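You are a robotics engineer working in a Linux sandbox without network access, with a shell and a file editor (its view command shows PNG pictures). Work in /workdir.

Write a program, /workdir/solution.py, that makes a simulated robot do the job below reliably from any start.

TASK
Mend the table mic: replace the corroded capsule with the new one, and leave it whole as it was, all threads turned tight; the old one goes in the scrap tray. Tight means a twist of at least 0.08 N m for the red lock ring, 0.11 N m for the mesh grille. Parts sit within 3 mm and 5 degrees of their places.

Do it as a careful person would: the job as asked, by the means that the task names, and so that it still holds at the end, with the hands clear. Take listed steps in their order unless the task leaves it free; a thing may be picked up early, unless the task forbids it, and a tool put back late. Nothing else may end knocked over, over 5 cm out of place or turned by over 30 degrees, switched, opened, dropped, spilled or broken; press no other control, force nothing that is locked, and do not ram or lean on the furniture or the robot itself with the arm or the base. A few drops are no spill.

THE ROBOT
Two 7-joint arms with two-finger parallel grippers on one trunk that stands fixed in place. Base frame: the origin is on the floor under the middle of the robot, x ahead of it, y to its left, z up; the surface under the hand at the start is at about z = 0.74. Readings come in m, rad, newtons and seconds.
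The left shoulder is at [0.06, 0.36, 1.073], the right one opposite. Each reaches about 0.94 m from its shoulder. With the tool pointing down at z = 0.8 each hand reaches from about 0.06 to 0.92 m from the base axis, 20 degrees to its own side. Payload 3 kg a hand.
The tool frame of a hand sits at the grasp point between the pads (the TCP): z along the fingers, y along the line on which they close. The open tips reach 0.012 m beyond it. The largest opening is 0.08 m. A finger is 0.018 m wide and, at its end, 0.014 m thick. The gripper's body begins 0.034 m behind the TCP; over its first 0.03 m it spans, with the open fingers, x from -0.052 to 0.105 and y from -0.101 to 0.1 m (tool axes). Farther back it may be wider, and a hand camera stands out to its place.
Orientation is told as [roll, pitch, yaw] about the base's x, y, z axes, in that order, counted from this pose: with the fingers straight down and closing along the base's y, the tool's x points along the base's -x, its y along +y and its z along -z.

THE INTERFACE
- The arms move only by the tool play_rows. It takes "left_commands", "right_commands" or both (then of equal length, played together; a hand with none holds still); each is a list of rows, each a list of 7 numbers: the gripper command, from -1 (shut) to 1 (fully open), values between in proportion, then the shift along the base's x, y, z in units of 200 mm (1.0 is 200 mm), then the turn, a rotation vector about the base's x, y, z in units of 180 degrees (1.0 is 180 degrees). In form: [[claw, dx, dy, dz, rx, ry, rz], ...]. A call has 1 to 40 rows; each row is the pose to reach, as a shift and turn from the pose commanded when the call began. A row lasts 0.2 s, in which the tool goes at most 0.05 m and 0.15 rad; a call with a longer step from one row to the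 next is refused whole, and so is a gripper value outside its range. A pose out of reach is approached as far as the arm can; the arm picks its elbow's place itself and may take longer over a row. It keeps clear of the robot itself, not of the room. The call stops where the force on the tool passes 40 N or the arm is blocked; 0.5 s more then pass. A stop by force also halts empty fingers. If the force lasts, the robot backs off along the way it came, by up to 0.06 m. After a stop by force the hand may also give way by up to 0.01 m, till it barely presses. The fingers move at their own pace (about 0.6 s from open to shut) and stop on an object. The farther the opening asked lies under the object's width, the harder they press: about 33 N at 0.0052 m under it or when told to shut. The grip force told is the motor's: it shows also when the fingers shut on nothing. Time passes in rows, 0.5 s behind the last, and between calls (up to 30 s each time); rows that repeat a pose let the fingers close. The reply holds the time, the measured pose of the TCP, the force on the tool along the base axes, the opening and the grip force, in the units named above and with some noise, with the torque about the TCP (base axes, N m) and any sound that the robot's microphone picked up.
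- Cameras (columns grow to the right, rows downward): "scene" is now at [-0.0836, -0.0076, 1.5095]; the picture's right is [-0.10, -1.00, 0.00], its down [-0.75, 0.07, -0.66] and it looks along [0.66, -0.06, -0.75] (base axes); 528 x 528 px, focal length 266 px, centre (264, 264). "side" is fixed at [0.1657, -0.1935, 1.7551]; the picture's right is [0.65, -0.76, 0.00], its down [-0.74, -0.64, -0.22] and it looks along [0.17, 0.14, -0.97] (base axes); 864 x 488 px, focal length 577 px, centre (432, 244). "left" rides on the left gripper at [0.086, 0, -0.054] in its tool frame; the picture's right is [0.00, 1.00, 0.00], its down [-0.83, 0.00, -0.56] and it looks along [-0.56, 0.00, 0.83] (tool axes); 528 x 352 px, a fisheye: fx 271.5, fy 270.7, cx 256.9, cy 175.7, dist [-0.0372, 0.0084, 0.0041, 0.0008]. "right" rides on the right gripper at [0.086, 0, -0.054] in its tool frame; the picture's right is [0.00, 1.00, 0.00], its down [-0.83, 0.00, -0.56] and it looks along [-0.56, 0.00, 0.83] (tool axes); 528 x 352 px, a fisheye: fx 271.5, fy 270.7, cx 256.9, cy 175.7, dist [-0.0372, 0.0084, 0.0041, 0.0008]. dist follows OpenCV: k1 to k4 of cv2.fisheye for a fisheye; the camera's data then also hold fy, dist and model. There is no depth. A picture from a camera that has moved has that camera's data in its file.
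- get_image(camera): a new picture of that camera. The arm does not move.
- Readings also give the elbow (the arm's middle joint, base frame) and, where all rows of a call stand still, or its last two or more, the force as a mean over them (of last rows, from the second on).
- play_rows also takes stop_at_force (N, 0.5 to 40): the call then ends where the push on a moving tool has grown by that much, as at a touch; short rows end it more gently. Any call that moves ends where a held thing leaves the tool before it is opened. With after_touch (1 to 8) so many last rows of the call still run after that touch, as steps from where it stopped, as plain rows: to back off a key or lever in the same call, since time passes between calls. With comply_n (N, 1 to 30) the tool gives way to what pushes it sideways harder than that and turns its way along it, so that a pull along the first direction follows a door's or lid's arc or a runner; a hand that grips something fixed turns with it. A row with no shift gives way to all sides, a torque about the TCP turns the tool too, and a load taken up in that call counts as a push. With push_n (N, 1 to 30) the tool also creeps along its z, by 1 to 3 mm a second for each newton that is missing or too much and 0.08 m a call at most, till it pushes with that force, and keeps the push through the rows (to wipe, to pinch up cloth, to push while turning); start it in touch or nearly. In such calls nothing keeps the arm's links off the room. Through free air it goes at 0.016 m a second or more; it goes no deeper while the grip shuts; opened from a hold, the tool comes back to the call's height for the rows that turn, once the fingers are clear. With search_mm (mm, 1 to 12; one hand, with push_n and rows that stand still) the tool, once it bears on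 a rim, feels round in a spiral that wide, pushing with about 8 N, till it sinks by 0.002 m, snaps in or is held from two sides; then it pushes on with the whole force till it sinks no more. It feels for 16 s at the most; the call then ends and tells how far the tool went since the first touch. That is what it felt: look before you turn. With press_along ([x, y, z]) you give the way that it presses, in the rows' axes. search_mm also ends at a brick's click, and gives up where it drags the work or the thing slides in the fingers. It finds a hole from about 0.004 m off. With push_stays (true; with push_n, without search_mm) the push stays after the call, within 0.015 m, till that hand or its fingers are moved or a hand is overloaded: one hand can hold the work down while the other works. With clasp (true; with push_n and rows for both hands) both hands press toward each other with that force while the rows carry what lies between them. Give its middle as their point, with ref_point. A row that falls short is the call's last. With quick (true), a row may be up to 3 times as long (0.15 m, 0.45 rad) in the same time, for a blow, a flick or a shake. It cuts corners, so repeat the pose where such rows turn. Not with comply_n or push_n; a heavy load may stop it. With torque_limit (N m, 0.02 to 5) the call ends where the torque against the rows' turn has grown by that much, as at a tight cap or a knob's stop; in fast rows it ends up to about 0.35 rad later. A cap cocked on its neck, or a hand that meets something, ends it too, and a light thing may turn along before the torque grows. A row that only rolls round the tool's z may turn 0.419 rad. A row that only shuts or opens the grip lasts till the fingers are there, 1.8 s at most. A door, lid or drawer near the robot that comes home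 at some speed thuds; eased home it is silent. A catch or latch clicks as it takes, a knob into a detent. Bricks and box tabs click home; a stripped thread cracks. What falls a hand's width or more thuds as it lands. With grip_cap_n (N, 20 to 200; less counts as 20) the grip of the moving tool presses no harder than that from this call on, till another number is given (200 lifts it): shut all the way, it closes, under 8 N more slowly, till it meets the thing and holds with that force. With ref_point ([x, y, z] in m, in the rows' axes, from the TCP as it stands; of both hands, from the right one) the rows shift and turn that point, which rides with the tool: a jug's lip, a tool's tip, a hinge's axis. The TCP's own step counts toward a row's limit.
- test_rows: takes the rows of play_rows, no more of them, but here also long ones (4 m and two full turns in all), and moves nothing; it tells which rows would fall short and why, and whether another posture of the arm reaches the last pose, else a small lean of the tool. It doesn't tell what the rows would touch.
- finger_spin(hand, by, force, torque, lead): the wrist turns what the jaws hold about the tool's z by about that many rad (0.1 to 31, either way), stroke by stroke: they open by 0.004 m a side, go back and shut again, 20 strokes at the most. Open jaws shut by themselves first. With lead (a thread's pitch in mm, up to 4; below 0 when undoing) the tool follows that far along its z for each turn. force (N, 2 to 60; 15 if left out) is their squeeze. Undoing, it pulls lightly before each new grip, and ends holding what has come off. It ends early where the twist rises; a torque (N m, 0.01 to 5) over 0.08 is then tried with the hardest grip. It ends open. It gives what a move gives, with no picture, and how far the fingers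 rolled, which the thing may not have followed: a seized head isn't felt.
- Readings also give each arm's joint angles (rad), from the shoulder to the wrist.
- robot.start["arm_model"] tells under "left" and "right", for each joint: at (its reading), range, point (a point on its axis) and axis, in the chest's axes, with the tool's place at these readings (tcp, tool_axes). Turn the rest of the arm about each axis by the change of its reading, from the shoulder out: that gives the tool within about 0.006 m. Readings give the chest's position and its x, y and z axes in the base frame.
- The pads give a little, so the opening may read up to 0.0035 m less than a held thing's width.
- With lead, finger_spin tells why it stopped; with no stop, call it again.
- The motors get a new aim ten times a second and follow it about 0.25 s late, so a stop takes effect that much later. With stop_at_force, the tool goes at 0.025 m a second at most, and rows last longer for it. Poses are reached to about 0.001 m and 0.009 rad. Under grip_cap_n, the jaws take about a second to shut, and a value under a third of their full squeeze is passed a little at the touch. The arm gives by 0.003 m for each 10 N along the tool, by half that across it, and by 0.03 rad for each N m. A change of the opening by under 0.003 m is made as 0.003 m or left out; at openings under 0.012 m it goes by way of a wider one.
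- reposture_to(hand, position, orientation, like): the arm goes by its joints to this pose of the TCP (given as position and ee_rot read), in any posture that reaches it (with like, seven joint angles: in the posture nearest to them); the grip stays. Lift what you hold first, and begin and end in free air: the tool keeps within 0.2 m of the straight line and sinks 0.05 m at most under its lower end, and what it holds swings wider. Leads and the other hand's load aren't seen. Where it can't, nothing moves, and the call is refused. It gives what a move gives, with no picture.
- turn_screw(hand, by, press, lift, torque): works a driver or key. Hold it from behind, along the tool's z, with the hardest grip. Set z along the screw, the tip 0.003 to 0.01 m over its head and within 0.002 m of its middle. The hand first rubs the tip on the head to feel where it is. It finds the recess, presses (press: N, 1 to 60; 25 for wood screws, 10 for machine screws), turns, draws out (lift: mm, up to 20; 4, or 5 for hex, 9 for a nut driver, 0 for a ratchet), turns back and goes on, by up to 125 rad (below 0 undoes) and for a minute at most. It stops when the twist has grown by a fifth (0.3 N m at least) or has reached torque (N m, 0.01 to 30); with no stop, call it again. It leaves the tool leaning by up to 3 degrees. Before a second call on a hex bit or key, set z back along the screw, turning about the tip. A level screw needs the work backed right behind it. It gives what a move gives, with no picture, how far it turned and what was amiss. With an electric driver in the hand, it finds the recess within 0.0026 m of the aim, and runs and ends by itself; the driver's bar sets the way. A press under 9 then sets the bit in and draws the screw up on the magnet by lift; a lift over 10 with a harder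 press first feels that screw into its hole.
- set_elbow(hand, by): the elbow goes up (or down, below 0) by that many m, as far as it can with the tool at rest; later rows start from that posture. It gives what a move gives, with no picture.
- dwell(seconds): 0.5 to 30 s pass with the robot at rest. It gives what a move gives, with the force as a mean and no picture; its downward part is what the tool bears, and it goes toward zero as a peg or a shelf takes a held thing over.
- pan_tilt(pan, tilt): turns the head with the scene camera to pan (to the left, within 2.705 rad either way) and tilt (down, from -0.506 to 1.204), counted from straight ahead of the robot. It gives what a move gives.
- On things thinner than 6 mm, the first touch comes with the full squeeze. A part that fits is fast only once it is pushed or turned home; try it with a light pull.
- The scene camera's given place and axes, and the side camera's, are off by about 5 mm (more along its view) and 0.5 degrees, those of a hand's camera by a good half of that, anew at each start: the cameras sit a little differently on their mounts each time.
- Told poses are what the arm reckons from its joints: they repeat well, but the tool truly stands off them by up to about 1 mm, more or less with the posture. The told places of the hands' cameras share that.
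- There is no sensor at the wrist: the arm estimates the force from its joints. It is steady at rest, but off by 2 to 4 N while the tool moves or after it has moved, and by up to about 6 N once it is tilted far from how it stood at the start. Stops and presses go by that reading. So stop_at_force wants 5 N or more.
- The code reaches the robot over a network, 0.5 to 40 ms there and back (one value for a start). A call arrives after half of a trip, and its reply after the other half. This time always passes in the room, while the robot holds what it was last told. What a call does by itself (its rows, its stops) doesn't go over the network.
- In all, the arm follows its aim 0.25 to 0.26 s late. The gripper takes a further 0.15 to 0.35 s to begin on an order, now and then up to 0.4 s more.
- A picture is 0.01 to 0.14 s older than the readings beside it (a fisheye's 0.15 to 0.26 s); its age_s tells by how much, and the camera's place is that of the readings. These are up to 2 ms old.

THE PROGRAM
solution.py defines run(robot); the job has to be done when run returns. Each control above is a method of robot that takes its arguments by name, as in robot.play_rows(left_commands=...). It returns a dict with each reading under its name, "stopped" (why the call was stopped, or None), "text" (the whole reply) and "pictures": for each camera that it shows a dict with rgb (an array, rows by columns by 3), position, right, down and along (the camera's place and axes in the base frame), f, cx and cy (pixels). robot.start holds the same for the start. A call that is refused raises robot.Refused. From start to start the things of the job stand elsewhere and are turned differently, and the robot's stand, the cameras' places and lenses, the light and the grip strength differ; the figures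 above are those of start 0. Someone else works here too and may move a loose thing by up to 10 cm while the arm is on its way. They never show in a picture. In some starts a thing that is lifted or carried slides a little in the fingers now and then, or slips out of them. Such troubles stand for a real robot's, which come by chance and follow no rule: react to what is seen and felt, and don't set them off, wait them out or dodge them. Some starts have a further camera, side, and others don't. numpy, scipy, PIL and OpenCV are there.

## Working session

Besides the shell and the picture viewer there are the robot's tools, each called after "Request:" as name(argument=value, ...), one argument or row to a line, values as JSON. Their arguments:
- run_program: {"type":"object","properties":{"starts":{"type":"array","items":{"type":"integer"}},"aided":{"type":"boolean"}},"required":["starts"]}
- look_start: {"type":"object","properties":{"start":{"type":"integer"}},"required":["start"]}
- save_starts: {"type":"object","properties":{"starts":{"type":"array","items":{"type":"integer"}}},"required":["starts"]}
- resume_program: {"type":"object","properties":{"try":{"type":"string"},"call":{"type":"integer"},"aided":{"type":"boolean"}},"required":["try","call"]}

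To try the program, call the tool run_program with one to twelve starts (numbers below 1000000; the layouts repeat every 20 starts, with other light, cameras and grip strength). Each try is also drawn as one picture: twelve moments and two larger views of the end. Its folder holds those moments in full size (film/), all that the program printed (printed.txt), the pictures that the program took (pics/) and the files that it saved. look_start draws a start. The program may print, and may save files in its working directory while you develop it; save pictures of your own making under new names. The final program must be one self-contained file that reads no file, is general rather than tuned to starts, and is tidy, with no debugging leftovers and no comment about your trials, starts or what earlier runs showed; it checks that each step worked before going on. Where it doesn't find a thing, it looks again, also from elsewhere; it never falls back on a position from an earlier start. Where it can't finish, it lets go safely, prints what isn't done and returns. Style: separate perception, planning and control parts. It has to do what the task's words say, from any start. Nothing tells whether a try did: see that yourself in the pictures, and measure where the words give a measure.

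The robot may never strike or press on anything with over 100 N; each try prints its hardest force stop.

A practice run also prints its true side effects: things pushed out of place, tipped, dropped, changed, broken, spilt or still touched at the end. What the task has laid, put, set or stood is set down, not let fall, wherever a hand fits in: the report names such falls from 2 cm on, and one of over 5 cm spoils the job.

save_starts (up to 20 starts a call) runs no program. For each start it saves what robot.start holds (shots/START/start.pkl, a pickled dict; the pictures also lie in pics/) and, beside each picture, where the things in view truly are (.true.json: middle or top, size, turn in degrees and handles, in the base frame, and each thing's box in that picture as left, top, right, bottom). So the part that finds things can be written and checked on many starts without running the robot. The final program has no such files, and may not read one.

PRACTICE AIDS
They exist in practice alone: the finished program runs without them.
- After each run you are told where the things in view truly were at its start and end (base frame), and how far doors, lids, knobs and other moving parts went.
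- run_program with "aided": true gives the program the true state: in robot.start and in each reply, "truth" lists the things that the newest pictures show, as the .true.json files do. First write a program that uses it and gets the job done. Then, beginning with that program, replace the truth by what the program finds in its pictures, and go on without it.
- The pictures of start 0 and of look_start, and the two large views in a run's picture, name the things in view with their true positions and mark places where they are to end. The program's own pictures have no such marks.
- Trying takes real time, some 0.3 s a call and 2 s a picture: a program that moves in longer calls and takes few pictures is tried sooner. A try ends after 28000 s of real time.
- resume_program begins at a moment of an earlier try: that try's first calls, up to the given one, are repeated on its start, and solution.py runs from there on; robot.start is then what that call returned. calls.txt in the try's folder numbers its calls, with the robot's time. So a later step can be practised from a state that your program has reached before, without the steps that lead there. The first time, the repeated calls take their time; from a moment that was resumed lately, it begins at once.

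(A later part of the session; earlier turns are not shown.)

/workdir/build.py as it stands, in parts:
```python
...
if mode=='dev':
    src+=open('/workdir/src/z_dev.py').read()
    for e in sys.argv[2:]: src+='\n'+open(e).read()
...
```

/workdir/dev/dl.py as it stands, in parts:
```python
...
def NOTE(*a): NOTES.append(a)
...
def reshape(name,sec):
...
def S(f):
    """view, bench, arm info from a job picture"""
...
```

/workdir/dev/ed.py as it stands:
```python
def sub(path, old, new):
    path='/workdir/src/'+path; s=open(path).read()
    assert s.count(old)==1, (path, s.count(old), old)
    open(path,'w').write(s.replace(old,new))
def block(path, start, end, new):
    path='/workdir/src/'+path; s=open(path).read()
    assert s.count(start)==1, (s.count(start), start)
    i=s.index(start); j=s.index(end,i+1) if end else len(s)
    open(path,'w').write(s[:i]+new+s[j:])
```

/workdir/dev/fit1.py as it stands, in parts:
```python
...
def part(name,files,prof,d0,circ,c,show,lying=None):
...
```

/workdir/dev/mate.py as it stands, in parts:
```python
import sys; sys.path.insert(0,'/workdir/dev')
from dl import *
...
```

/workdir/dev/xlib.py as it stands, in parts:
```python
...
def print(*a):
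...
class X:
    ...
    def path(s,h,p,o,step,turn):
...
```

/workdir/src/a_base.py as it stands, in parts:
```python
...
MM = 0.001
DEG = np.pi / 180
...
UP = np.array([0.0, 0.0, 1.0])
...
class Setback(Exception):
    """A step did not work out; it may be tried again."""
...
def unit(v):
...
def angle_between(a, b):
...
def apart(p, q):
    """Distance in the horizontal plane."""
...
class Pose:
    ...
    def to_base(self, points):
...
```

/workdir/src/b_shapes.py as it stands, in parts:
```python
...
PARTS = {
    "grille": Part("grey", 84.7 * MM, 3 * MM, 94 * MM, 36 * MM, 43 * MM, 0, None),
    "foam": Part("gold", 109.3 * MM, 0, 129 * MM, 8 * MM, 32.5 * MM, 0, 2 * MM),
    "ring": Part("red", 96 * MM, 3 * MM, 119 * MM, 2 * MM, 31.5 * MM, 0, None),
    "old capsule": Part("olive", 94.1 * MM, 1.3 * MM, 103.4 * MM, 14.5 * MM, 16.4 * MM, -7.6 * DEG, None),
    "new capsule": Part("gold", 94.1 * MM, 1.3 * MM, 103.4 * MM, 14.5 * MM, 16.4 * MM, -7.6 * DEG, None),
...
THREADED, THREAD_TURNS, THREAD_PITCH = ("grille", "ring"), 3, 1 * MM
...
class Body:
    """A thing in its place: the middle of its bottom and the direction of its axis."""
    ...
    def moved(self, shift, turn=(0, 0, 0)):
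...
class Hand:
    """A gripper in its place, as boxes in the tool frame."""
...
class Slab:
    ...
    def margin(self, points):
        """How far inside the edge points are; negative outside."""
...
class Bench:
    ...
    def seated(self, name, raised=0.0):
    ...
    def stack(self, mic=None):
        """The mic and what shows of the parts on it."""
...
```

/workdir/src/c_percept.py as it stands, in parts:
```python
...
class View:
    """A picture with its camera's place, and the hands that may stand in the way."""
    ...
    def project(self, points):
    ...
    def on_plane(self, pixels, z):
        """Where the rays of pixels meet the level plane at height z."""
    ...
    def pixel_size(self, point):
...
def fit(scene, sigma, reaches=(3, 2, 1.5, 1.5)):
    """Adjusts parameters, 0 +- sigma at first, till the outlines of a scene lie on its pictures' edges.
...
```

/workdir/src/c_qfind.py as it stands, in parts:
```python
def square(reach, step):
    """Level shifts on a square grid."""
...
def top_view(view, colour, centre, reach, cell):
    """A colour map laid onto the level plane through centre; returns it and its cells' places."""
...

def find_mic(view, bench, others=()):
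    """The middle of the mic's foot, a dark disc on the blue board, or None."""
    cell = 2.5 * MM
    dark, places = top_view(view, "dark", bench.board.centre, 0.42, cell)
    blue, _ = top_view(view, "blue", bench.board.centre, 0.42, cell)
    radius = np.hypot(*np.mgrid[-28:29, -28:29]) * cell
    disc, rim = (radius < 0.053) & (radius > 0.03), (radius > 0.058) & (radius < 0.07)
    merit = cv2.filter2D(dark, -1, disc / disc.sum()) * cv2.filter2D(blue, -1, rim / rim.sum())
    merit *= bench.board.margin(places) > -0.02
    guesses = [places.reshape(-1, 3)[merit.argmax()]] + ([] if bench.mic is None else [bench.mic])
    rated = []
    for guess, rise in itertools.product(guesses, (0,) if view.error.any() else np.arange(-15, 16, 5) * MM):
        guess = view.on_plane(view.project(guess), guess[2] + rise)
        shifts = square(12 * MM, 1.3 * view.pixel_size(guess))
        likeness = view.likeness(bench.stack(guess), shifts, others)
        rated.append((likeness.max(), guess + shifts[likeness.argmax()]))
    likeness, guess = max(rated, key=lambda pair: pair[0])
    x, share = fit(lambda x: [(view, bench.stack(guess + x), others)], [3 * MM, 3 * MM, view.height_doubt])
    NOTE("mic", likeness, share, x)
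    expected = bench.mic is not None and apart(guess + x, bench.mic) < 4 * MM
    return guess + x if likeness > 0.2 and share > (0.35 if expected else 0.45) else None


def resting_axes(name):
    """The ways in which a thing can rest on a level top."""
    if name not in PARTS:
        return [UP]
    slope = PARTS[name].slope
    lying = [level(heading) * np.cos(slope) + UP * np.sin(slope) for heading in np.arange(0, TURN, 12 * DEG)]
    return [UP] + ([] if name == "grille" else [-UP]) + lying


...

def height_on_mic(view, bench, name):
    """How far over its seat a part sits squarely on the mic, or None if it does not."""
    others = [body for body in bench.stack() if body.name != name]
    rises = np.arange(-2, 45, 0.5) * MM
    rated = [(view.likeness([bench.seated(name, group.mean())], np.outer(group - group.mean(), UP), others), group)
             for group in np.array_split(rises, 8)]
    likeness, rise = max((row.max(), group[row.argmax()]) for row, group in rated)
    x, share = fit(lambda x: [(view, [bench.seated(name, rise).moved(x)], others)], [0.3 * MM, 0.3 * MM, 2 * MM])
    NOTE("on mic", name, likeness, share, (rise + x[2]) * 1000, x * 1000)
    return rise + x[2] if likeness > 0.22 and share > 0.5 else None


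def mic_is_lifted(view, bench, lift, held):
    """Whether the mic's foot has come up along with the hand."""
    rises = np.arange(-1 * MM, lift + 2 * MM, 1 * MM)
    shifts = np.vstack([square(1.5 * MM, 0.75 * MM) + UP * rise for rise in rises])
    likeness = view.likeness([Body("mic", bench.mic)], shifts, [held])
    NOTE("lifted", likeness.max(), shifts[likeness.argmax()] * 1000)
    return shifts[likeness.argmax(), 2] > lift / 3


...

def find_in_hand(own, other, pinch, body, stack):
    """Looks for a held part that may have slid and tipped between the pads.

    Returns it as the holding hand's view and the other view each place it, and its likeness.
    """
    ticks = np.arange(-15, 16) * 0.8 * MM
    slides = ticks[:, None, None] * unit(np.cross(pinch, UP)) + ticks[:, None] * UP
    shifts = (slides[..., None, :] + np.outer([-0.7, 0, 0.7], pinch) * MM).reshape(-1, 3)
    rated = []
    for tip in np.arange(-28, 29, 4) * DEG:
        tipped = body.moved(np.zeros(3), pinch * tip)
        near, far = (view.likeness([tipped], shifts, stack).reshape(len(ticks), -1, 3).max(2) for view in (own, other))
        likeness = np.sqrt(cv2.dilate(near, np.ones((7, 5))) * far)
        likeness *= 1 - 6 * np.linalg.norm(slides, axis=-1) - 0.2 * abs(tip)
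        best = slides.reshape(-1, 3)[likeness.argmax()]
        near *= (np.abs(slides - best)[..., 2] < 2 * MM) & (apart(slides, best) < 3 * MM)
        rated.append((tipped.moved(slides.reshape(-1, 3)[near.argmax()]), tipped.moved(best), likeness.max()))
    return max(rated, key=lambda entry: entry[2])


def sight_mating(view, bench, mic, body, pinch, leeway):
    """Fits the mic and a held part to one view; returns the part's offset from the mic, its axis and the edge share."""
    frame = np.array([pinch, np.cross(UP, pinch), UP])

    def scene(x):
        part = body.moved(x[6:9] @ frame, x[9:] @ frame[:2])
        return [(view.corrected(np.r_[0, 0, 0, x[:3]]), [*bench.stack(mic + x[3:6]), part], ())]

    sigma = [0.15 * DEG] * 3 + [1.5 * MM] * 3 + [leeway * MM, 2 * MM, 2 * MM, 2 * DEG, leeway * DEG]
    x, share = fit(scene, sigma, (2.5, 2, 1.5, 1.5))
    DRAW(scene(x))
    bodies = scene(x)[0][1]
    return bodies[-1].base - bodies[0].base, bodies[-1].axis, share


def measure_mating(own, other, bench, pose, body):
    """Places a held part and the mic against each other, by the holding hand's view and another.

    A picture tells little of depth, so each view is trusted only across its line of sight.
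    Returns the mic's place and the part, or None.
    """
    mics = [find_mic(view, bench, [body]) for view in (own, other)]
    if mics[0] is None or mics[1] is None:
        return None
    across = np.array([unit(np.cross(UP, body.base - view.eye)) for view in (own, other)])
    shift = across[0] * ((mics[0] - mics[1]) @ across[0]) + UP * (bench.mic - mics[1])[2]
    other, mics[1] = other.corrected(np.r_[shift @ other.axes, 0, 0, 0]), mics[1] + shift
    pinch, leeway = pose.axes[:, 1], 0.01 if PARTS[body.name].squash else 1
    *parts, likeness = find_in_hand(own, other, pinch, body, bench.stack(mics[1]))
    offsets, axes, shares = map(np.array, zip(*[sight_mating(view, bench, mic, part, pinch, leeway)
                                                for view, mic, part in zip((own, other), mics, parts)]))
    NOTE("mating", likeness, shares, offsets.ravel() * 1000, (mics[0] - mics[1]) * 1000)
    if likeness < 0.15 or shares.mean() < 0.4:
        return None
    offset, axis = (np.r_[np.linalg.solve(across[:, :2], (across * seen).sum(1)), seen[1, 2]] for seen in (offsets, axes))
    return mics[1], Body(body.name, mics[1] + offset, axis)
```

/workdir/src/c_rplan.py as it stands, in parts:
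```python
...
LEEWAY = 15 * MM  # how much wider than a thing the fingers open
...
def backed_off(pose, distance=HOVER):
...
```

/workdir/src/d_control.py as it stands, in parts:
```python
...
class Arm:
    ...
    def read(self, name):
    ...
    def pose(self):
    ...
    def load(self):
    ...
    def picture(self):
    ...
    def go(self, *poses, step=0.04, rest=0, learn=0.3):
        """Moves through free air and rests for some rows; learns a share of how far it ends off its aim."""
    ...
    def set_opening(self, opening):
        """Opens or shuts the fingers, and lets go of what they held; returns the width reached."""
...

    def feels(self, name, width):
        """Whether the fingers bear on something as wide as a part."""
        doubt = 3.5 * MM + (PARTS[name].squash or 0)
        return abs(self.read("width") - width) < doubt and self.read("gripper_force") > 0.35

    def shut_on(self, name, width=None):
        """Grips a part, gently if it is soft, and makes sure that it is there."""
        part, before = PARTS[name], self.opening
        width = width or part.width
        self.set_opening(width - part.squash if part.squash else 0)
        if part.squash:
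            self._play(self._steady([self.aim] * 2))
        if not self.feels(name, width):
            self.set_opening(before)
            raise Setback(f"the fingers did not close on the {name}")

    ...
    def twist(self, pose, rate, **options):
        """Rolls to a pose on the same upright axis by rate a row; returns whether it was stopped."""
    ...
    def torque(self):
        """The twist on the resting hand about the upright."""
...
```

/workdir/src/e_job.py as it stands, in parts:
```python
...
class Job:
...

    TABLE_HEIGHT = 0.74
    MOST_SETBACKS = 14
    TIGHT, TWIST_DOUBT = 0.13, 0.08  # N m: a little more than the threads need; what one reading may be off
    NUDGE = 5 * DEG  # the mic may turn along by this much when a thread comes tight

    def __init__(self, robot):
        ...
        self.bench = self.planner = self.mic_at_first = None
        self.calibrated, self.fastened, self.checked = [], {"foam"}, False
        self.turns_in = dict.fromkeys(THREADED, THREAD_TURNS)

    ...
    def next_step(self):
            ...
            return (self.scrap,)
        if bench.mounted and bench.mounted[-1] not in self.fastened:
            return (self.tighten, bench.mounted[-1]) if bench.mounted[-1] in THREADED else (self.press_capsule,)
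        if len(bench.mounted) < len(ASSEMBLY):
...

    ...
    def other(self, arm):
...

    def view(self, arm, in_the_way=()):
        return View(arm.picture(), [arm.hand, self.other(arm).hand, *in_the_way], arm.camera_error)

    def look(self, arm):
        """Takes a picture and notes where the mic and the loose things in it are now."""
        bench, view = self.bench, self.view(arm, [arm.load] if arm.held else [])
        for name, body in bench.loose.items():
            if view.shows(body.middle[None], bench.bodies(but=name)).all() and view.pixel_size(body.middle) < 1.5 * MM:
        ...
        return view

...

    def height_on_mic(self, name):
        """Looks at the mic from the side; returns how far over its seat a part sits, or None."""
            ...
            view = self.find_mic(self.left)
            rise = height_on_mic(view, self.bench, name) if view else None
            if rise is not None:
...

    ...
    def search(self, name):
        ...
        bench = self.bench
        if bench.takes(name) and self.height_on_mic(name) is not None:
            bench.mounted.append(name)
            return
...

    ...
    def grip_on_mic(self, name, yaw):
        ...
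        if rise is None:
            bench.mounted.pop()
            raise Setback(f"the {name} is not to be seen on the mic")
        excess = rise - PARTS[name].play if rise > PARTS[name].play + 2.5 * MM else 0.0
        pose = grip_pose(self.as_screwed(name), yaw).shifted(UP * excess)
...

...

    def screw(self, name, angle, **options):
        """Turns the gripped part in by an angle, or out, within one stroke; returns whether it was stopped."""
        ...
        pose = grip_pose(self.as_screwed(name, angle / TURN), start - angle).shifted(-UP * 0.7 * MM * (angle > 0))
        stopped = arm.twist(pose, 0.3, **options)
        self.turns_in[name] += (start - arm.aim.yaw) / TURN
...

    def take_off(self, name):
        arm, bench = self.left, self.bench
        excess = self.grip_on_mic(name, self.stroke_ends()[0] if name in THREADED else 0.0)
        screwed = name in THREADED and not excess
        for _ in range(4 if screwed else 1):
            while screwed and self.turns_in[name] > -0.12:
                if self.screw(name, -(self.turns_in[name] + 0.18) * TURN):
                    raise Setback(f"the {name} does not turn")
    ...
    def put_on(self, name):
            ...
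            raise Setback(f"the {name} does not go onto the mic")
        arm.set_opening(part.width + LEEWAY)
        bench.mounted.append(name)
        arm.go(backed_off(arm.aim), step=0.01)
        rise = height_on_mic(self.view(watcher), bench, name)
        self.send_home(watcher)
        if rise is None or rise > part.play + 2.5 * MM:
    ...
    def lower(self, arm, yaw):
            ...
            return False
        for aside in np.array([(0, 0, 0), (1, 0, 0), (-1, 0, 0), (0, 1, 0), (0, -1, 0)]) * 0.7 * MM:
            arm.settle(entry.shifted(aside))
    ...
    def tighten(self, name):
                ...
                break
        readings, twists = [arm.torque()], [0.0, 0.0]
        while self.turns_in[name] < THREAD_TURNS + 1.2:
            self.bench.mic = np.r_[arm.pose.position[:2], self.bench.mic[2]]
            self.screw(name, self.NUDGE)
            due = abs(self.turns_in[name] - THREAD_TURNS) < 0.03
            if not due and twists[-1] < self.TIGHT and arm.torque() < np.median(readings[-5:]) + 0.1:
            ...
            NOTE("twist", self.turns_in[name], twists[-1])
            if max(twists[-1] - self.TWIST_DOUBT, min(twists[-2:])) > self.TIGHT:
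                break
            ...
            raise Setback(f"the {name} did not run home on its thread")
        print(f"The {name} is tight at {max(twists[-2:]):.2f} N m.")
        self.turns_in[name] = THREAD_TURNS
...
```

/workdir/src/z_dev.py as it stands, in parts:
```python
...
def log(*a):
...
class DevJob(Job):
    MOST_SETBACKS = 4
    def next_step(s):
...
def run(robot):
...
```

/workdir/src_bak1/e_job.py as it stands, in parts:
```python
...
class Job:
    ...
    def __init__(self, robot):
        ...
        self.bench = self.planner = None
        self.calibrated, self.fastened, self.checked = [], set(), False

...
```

View /workdir/pics/m.png

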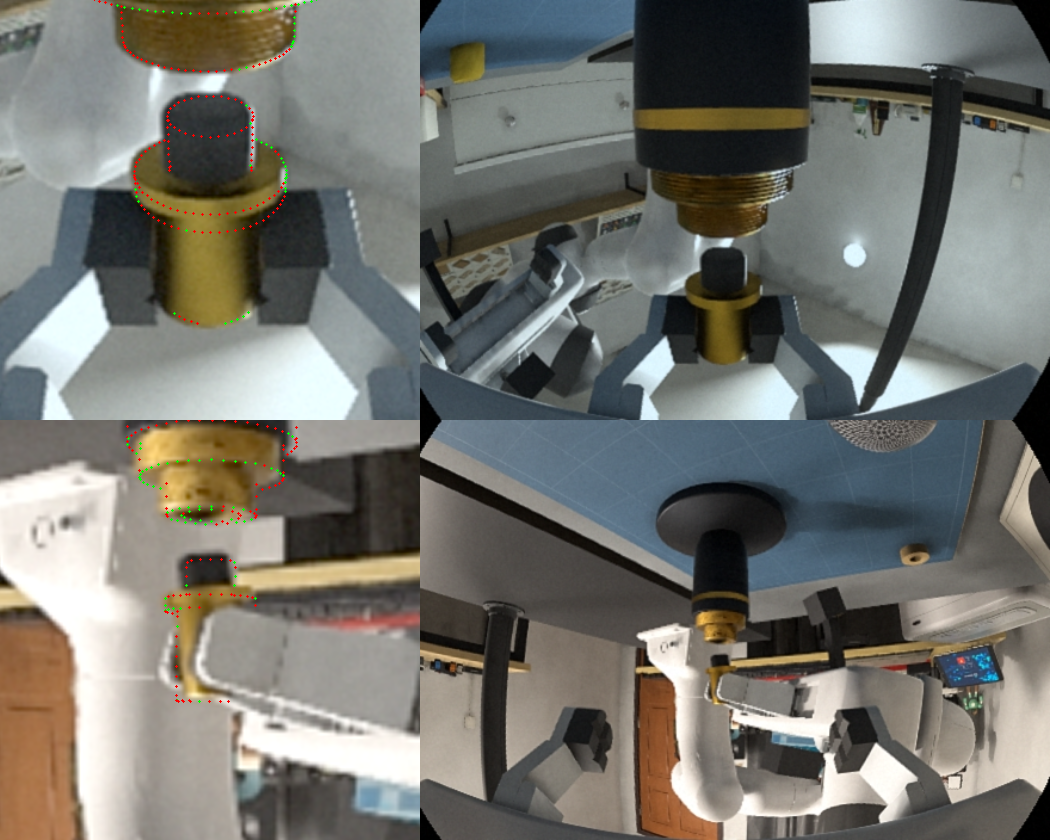

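```bash
cd /workdir; rm -rf src_bak2; cp -r src src_bak2; cat > /tmp/p1.py <<'EOF'
import sys; sys.path.insert(0,'/workdir/dev')
from ed import *
block('c_qfind.py','def find_mic(view','def resting_axes','''def match_mic(view, bench, guesses, others, height_doubt):
    """Fits the mic to a view from the best of some guesses; returns its place, its likeness and the edge share."""
    rated = []
    for guess in guesses:
        shifts = square(12 * MM, max(1.3 * view.pixel_size(guess), 0.7 * MM))
        likeness = view.likeness(bench.stack(guess), shifts, others)
        rated.append((likeness.max(), guess + shifts[likeness.argmax()]))
    likeness, guess = max(rated, key=lambda pair: pair[0])
    x, share = fit(lambda x: [(view, bench.stack(guess + x), others)], [3 * MM, 3 * MM, height_doubt])
    NOTE("mic", likeness, share, x)
    return guess + x, likeness, share


def find_mic(view, bench, others=()):
    """The middle of the mic's foot, a dark disc on the blue board, or None."""
    cell = 2.5 * MM
    dark, places = top_view(view, "dark", bench.board.centre, 0.42, cell)
    blue, _ = top_view(view, "blue", bench.board.centre, 0.42, cell)
    radius = np.hypot(*np.mgrid[-28:29, -28:29]) * cell
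    disc, rim = (radius < 0.053) & (radius > 0.03), (radius > 0.058) & (radius < 0.07)
    merit = cv2.filter2D(dark, -1, disc / disc.sum()) * cv2.filter2D(blue, -1, rim / rim.sum())
    merit *= bench.board.margin(places) > -0.02
    guesses = [places.reshape(-1, 3)[merit.argmax()]] + ([] if bench.mic is None else [bench.mic])
    rises = (0,) if view.error.any() else np.arange(-15, 16, 5) * MM
    guesses = [view.on_plane(view.project(guess), guess[2] + rise) for guess in guesses for rise in rises]
    mic, likeness, share = match_mic(view, bench, guesses, others, view.height_doubt)
    expected = bench.mic is not None and apart(mic, bench.mic) < 4 * MM
    return mic if likeness > 0.2 and share > (0.35 if expected else 0.45) else None


''')
sub('c_qfind.py','''    mics = [find_mic(view, bench, [body]) for view in (own, other)]
    if mics[0] is None or mics[1] is None:
        return None
''','''    mics = [None, find_mic(other, bench, [body])]
    if mics[1] is None:
        return None
    mics[0], _, share = match_mic(own, bench, [mics[1] + UP * rise * MM for rise in range(-3, 4)], [body], 1 * MM)
    if share < 0.35:
        return None
''')
EOF
python3 /tmp/p1.py; time python3 dev/mate.py 020_ 2>&1 | cut -c1-170 | grep "new cap"
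```

```text
start120 34 new cap mic 0.51/0.69 0.45/0.70 L 0.39 sh [0.72 0.69] dm [-0.4  0.4  0.3] err [ 0.4 -0.3  0.2] tilt 3.0/1 1.6s
start121 34 new cap mic 0.50/0.68 0.48/0.69 L 0.48 sh [0.7 0.7] dm [-0.6  1.1  0.1] err [-0.3  0.   0.2] tilt 0.7/0 1.7s
start121 36 new cap mic 0.50/0.68 0.48/0.68 L 0.48 sh [0.69 0.68] dm [-0.6  1.1  0.4] err [-0.5 -0.2  0.2] tilt 0.3/0 1.6s
start123 31 new cap mic 0.49/0.69 0.46/0.66 L 0.41 sh [0.66 0.7 ] dm [-0.5  0.5  1.4] err [ 0.4 -0.   0.3] tilt 4.4/7 1.6s
start123 33 new cap mic 0.49/0.67 0.37/0.72 L 0.43 sh [0.72 0.67] dm [-0.6  0.6  0.6] err [ 0.1 -0.1  0.1] tilt 0.5/0 1.6s
start123 39 new cap mic 0.53/0.66 0.45/0.64 L 0.46 sh [0.74 0.67] dm [-0.8  0.9 -0.2] err [ 0.7 -0.7  0.7] tilt 0.6/1 1.5s
start126 34 new cap mic 0.52/0.66 0.47/0.57 L 0.48 sh [0.61 0.7 ] dm [-0.8  2.6  0.9] err [-0.   0.4  0.5] tilt 0.9/0 1.7s
start126 36 new cap mic 0.52/0.64 0.46/0.61 L 0.48 sh [0.65 0.68] dm [-0.6  2.   1.4] err [-0.8  0.4  0.8] tilt 0.9/1 1.6s
start129 34 new cap mic 0.53/0.67 0.46/0.65 L 0.47 sh [0.69 0.7 ] dm [-0.6  1.   1.3] err [-0.   0.3  0.5] tilt 0.4/1 1.7s
start135 31 new cap mic 0.44/0.65 0.40/0.66 L 0.44 sh [0.67 0.69] dm [-0.1  0.2  0.2] err [0.  0.5 0.4] tilt 0.5/1 1.6s
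start135 33 new cap mic 0.45/0.66 0.43/0.65 L 0.42 sh [0.67 0.67] dm [-0.1  0.3  0.2] err [-0.6 -0.1  0.4] tilt 0.8/1 1.7s
start135 35 new cap mic 0.44/0.66 0.44/0.62 L 0.42 sh [0.65 0.67] dm [-0.2  0.4  0. ] err [-0.4 -0.1  1. ] tilt 0.5/1 1.6s
start135 37 new cap mic 0.45/0.65 0.43/0.65 L 0.44 sh [0.66 0.67] dm [-0.2  0.3  0.3] err [0.2 0.1 1. ] tilt 0.6/1 1.6s
start135 39 new cap mic 0.45/0.67 0.42/0.65 L 0.42 sh [0.66 0.68] dm [-0.3  0.5  0.1] err [-0.5  0.4  0.4] tilt 0.7/0 1.6s
start135 45 new cap mic 0.44/0.63 0.42/0.64 L 0.41 sh [0.67 0.64] dm [-0.2  0.3  0.1] err [-0.7 -0.1  0. ] tilt 0.4/0 1.5s
start135 47 new cap mic 0.44/0.65 0.43/0.69 L 0.39 sh [0.7  0.68] dm [-0.2  0.3  0.1] err [-0.3  0.3  0.7] tilt 0.8/1 1.5s
start135 49 new cap mic 0.44/0.65 0.41/0.64 L 0.41 sh [0.66 0.67] dm [-0.3  0.5  0.3] err [0.2 0.1 0.3] tilt 3.1/1 1.5s
start135 51 new cap mic 0.45/0.64 0.43/0.65 L 0.42 sh [0.67 0.67] dm [-0.1  0.1  0.2] err [-0.8  0.6  0.2] tilt 0.2/1 1.5s
real	0m27.592s
user	0m51.737s
sys	0m2.401s
```

```bash
cd /workdir; cat > /tmp/p2.py <<'EOF'
import sys; sys.path.insert(0,'/workdir/dev')
from ed import *
sub('b_shapes.py','32.5 * MM, 0, 2 * MM),','32.5 * MM, 0, 2.5 * MM),')
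block('d_control.py','    def feels(','    def shut_on(','''    def feels(self, name, width):
        """Whether the fingers bear on something as wide as a part; a soft part cannot be felt."""
        if PARTS[name].squash:
            return True
        return abs(self.read("width") - width) < 3.5 * MM and self.read("gripper_force") > 0.35

''')
sub('c_qfind.py','''def sight_mating(''','''def is_in_hand(view, pinch, body):
    """Whether the holding hand's view shows a part between the pads."""
    likeness = find_in_hand([view], pinch, body, [])[-1]
    NOTE("in hand", likeness)
    return likeness > 0.25


def sight_mating(''')
block('c_qfind.py','def find_in_hand(','def is_in_hand(','''def find_in_hand(views, pinch, body, stack):
    """Looks for a held part that may have slid and tipped between the pads.

    Returns it as the first view, the holding hand's, and the last view each place it, and its likeness.
    """
    ticks = np.arange(-15, 16) * 0.8 * MM
    slides = ticks[:, None, None] * unit(np.cross(pinch, UP)) + ticks[:, None] * UP
    shifts = (slides[..., None, :] + np.outer([-0.7, 0, 0.7], pinch) * MM).reshape(-1, 3)
    rated = []
    for tip in np.arange(-28, 29, 4) * DEG:
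        tipped = body.moved(np.zeros(3), pinch * tip)
        maps = [view.likeness([tipped], shifts, stack).reshape(len(ticks), -1, 3).max(2) for view in views]
        likeness = np.sqrt(cv2.dilate(maps[0], np.ones((7, 5))) * maps[-1])
        likeness *= 1 - 6 * np.linalg.norm(slides, axis=-1) - 0.2 * abs(tip)
        best = slides.reshape(-1, 3)[likeness.argmax()]
        near = maps[0] * (np.abs(slides - best)[..., 2] < 2 * MM) * (apart(slides, best) < 3 * MM)
        rated.append((tipped.moved(slides.reshape(-1, 3)[near.argmax()]), tipped.moved(best), likeness.max()))
    return max(rated, key=lambda entry: entry[2])


''')
sub('c_qfind.py','find_in_hand(own, other, pinch, body, bench.stack(mics[1]))','find_in_hand([own, other], pinch, body, bench.stack(mics[1]))')
EOF
python3 /tmp/p2.py
cat > dev/inh.py <<'EOF'
import sys; sys.path.insert(0,'/workdir/dev')
from dl import *
def one(f):
    v,B=S(f[len('/workdir/runs/'):-4])
    h=v.hands[0].pose
    if v.load:
        l=find_in_hand([v],h.axes[:,1],v.load,[])
        return f'{f[18:-4]:26} held {v.load.name:12} {l[-1]:.2f} shift {((l[1].middle-v.load.middle)*1000).round(1)} tip {np.degrees(angle_between(l[1].axis,v.load.axis)):.0f}'
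    b=Body('foam',h.to_base(np.array([0,0,0.020])),-h.axes[:,2])
    v.hands=[Hand(h,0.03),v.hands[1]]
    return f'{f[18:-4]:26} none {find_in_hand([v],h.axes[:,1],b,[])[-1]:.2f}'
if __name__=='__main__':
    from multiprocessing import Pool
    fs=[f for p in sys.argv[1:] for f in sorted(glob.glob('/workdir/runs/'+p+'*/x*.pkl')) if int(os.path.basename(f)[1:4])>12 and 'scene' not in f]
    with Pool(2) as p: R=p.map(one,fs)
    for r in R:
        if 'held foam' in r: print(r)
    for n in ('grille','ring','old','new'): print(n,sorted(r.split('shift')[0].split()[-1] for r in R if 'held '+n in r)[:8])
    print(*sorted((r for r in R if 'none' in r),key=lambda r:r.split()[-1])[-10:],sep='\n')
EOF
time python3 dev/inh.py 020_
```

```text
start120/x019_left         held foam         0.80 shift [ 1.4 -0.8  0. ] tip 0
start120/x045_left         held foam         0.83 shift [0.8 0.  0. ] tip 4
start120/x046_left         held foam         0.84 shift [0.8 0.  0. ] tip 4
start120/x048_left         held foam         0.83 shift [ 2.4  0.  -2.4] tip 0
start121/x019_left         held foam         0.73 shift [0.  0.  0.8] tip 4
start121/x047_left         held foam         0.86 shift [ 3.2  0.  -0.8] tip 0
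start123/x019_left         held foam         0.70 shift [ 1.6  0.  -0.8] tip 0
start123/x056_left         held foam         0.80 shift [ 3.1 -0.8 -1.6] tip 4
start123/x057_left         held foam         0.81 shift [ 2.3 -0.6  0. ] tip 4
start126/x019_left         held foam         0.78 shift [ 1.4 -0.8  0.8] tip 0
start129/x019_left         held foam         0.79 shift [0.8 0.  0. ] tip 0
start129/x045_left         held foam         0.82 shift [ 6.4 -0.  -4.8] tip 0
start129/x046_left         held foam         0.83 shift [ 3.2 -0.  -1.6] tip 8
start129/x048_left         held foam         0.83 shift [ 1.6 -0.  -1.6] tip 0
start129/x050_left         held foam         0.85 shift [ 0.   0.  -0.8] tip 8
start135/x019_left         held foam         0.72 shift [-0.8 -0.   0. ] tip 0
start135/x063_left         held foam         0.83 shift [ 2.4  0.  -0.8] tip 8
start135/x064_left         held foam         0.83 shift [ 2.4  0.  -1.6] tip 8
grille ['0.38', '0.46', '0.48', '0.49', '0.49', '0.50', '0.51', '0.51']
ring ['0.56', '0.56', '0.60', '0.61', '0.61', '0.62', '0.64', '0.64']
old ['0.47', '0.52', '0.54', '0.55', '0.55', '0.56']
new ['0.31', '0.38', '0.38', '0.39', '0.39', '0.40', '0.40', '0.40']
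start129/x026_left         none 0.54
start135/x026_left         none 0.56
start120/x026_left         none 0.57
start126/x026_left         none 0.57
start120/x018_left         none 0.88
start121/x018_left         none 0.88
start126/x018_left         none 0.88
start129/x018_left         none 0.90
start135/x018_left         none 0.90
start123/x018_left         none 0.91
real	1m19.576s
user	2m19.806s
sys	0m16.779s
```

```bash
cd /workdir; cat > /tmp/p3.py <<'EOF'
import sys; sys.path.insert(0,'/workdir/dev')
from ed import *
sub('c_qfind.py','''    """Whether the holding hand's view shows a part between the pads."""''','''    """Whether the holding hand's view shows the foam between the pads."""''')
sub('c_qfind.py','return likeness > 0.25','return likeness > 0.45')
block('c_qfind.py','def height_on_mic(','def mic_is_lifted(','''def height_on_mic(view, bench, name, expected=True):
    """How far over its seat a part sits squarely on the mic, or None if it does not."""
    others = [body for body in bench.stack() if body.name != name]
    rises = np.arange(-2, 45, 0.5) * MM
    rated = [(view.likeness([bench.seated(name, group.mean())], np.outer(group - group.mean(), UP), others), group)
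             for group in np.array_split(rises, 8)]
    likeness, rise = max((row.max(), group[row.argmax()]) for row, group in rated)
    x, share = fit(lambda x: [(view, [bench.seated(name, rise).moved(x)], others)], [0.4 * MM, 0.4 * MM, 2 * MM])
    NOTE("on mic", name, likeness, share, (rise + x[2]) * 1000, x * 1000)
    return rise + x[2] if likeness * share > (0.08 if expected else 0.15) else None


''')
sub('e_job.py','''    TIGHT, TWIST_DOUBT = 0.13, 0.08  # N m: a little more than the threads need; what one reading may be off
''','''    TIGHT, HARD_STOP = 0.14, 0.22  # N m: a little more than the threads need; clearly more, in any one reading
''')
sub('e_job.py','{"foam"}, False','set(), False')
sub('e_job.py','''        if bench.mounted and bench.mounted[-1] not in self.fastened:
''','''        if bench.mounted and bench.mounted[-1] not in (*self.fastened, "foam"):
''')
sub('e_job.py','''        bench, view = self.bench, self.view(arm, [arm.load] if arm.held else [])
''','''        bench, view = self.bench, self.view(arm)
        if arm.held and PARTS[arm.held.name].squash and not is_in_hand(view, arm.pose.axes[:, 1], arm.load):
            name, arm.held = arm.held.name, None
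            raise Setback(f"the {name} is not in the fingers")
        view.hands += [arm.load] if arm.held else []
''')
sub('e_job.py','''    def view(self, arm, in_the_way=()):
        return View(arm.picture(), [arm.hand, self.other(arm).hand, *in_the_way], arm.camera_error)
''','''    def view(self, arm):
        return View(arm.picture(), [arm.hand, self.other(arm).hand], arm.camera_error)
''')
sub('e_job.py','''    def height_on_mic(self, name):''','''    def height_on_mic(self, name, expected=True):''')
sub('e_job.py','''height_on_mic(view, self.bench, name) if view else None''','''height_on_mic(view, self.bench, name, expected) if view else None''')
sub('e_job.py','''self.height_on_mic(name) is not None:
            bench.mounted.append''','''self.height_on_mic(name, expected=False) is not None:
            bench.mounted.append''')
sub('e_job.py','''        bench.mounted.pop()
        if name in THREADED:
''','''        self.fastened.discard(bench.mounted.pop())
        if name in THREADED:
''')
sub('e_job.py','''        screwed = name in THREADED and not excess
''','''        screwed = name in THREADED and not excess
        for _ in range(2 if screwed else 0):
            self.nudge(name, -3 * self.NUDGE)
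''')
sub('e_job.py','''    def screw(self, name, angle, **options):''','''    def screw(self, name, angle, rate=0.3, **options):''')
sub('e_job.py','arm.twist(pose, 0.3, **options)','arm.twist(pose, rate, **options)')
sub('e_job.py','''    def take_off(self, name):''','''    def nudge(self, name, angle):
        """Turns the gripped part slowly and without pushing it aside, so that the mic stays put."""
        self.bench.mic = np.r_[self.left.pose.position[:2], self.bench.mic[2]]
        self.screw(name, angle, self.NUDGE)

    def take_off(self, name):''')
sub('e_job.py','''            self.bench.mic = np.r_[arm.pose.position[:2], self.bench.mic[2]]
            self.screw(name, self.NUDGE)
''','''            self.nudge(name, self.NUDGE)
''')
sub('e_job.py','twists = [arm.torque()], [0.0, 0.0]','twists = [arm.torque()], [0.0] * 3')
sub('e_job.py','if max(twists[-1] - self.TWIST_DOUBT, min(twists[-2:])) > self.TIGHT:','if twists[-1] > self.HARD_STOP or min(twists[-3:]) > self.TIGHT:')
sub('e_job.py','{max(twists[-2:]):.2f}','{twists[-1]:.2f}')
sub('e_job.py','(0, -1, 0)]) * 0.7 * MM','(0, -1, 0)]) * MM')
sub('e_job.py','''        arm.set_opening(part.width + LEEWAY)
        bench.mounted.append(name)
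        arm.go(backed_off(arm.aim), step=0.01)
        rise = height_on_mic(self.view(watcher), bench, name)
''','''        mic = find_mic(self.view(watcher), bench, [arm.load])
        if mic is None or apart(mic, bench.mic) > 6 * MM:
            raise Setback(f"the mic is not under the {name}")
        arm.set_opening(part.width + LEEWAY)
        bench.mounted.append(name)
        arm.go(backed_off(arm.aim), step=0.01)
        bench.mic = mic
        rise = height_on_mic(self.view(watcher), bench, name)
''')
sub('z_dev.py','MOST_SETBACKS = 4','MOST_SETBACKS = 6')
EOF
python3 /tmp/p3.py; python3 build.py dev; python3 - <<'EOF'
import sys; sys.path.insert(0,'/workdir/dev')
import subprocess
print(subprocess.run("grep -h '^on mic' runs/020*/log.txt | awk '{print $0}' | cut -c1-60 | sort | head -120 | sed 's/on mic //; s/ \[.*//' | paste -sd'|'",shell=True,capture_output=True,text=True).stdout)
EOF
```

```text
dev 1891 lines
foam 0.097 0.341 0.292|foam 0.129 0.297 31.057|foam 0.201 0.372 0.340|foam 0.609 0.843 -0.143|foam 0.628 0.438 9.416|foam 0.664 0.922 0.222|foam 0.669 0.963 -0.156|foam 0.691 0.980 0.128|foam 0.779 0.965 0.134|foam 0.855 0.990 0.330|foam 0.865 0.990 0.411|foam 0.871 0.958 0.375|foam 0.871 1.000 0.258|foam 0.877 1.000 0.444|foam 0.882 0.969 0.009|grille 0.458 0.640 4.247|grille 0.501 0.752 0.068|grille 0.516 0.755 -0.064|grille 0.517 0.581 3.458|grille 0.518 0.626 2.348|grille 0.525 0.689 0.246|grille 0.533 0.628 3.742|grille 0.544 0.622 2.759|grille 0.549 0.763 0.456|grille 0.551 0.684 -0.056|grille 0.558 0.663 3.988|grille 0.560 0.745 0.168|grille 0.578 0.758 0.041|grille 0.580 0.795 -0.005|grille 0.583 0.665 -0.142|grille 0.599 0.793 -0.078|grille 0.615 0.836 1.284|grille 0.639 0.851 3.228|grille 0.647 0.663 4.630|grille 0.649 0.848 3.174|grille 0.675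 0.890 2.912|new capsule 0.272 0.342 0.334|new capsule 0.372 0.352 0.433|new capsule 0.376 0.524 1.438|new capsule 0.387 0.575 0.979|new capsule 0.401 0.560 1.082|new capsule 0.404 0.702 1.545|new capsule 0.521 0.792 0.192|new capsule 0.551 0.772 1.147|old capsule 0.235 0.591 -0.799|old capsule 0.256 0.593 -1.072|old capsule 0.263 0.703 -0.266|old capsule 0.277 0.652 -0.779|old capsule 0.333 0.685 -0.885|old capsule 0.371 0.655 -0.544|ring 0.395 0.656 3.222|ring 0.406 0.812 2.482|ring 0.408 0.787 2.428|ring 0.431 0.852 3.582|ring 0.442 0.820 3.322|ring 0.470 0.875 3.361|ring 0.555 0.862 2.934|ring 0.560 0.892 3.113|ring 0.561 0.861 3.089|ring 0.566 0.925 3.222|ring 0.574 0.832 2.771|ring 0.574 0.906 2.946|ring 0.611 0.962 -0.210|ring 0.615 0.972 0.022|ring 0.623 0.991 -0.274|ring 0.638 0.943 -0.151|ring 0.640 0.981 -0.129|ring 0.659 0.953 -0.229
<stdin>:3: SyntaxWarning: invalid escape sequence '\['
```

```bash
cd /workdir; cat > /tmp/p4.py <<'EOF'
import sys; sys.path.insert(0,'/workdir/dev')
from ed import *
sub('c_qfind.py','''    guesses = [places.reshape(-1, 3)[merit.argmax()]] + ([] if bench.mic is None else [bench.mic])
''','''    guesses = [places.reshape(-1, 3)[merit.argmax()]]
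    guesses += [] if bench.mic is None else [np.r_[bench.mic[:2], bench.board.centre[2]]]
''')
EOF
python3 /tmp/p4.py; python3 build.py dev; python3 dev/mate.py 020_start123 | cut -c1-150
```

```text
dev 1892 lines
start123 31 new cap mic 0.48/0.69 0.46/0.66 L 0.41 sh [0.66 0.71] dm [-0.5  0.5  1.4] err [0.  0.1 0.3] tilt 7.4/7 1.8s
start123 33 new cap mic 0.49/0.68 0.35/0.72 L 0.43 sh [0.72 0.67] dm [-0.6  0.6  0.6] err [ 0.1 -0.1  0.1] tilt 0.5/0 1.8s
start123 39 new cap mic 0.54/0.67 0.45/0.74 L 0.46 sh [0.75 0.67] dm [-0.6  0.6 -0.2] err [ 0.7 -0.7  0.6] tilt 0.5/1 1.8s
start123 46 ring    mic 0.43/0.73 0.50/0.78 L 0.57 sh [0.81 0.73] dm [ 0.8 -0.2 -0.2] err [ 0.2 -0.1  0.4] tilt 0.1/0 1.4s
start123 57 foam    mic 0.48/0.73 0.45/0.81 L 0.73 sh [0.78 0.75] dm [ 0.4 -0.1 -0.1] err [0.9 0.7 0.7] tilt 0.1/1 1.2s
start123 62 grille  mic 0.54/0.81 0.57/0.74 L 0.52 sh [0.82 0.81] dm [ 0.8 -0.  -0.4] err [1.2 0.6 0.9] tilt 0.4/0 1.9s
```

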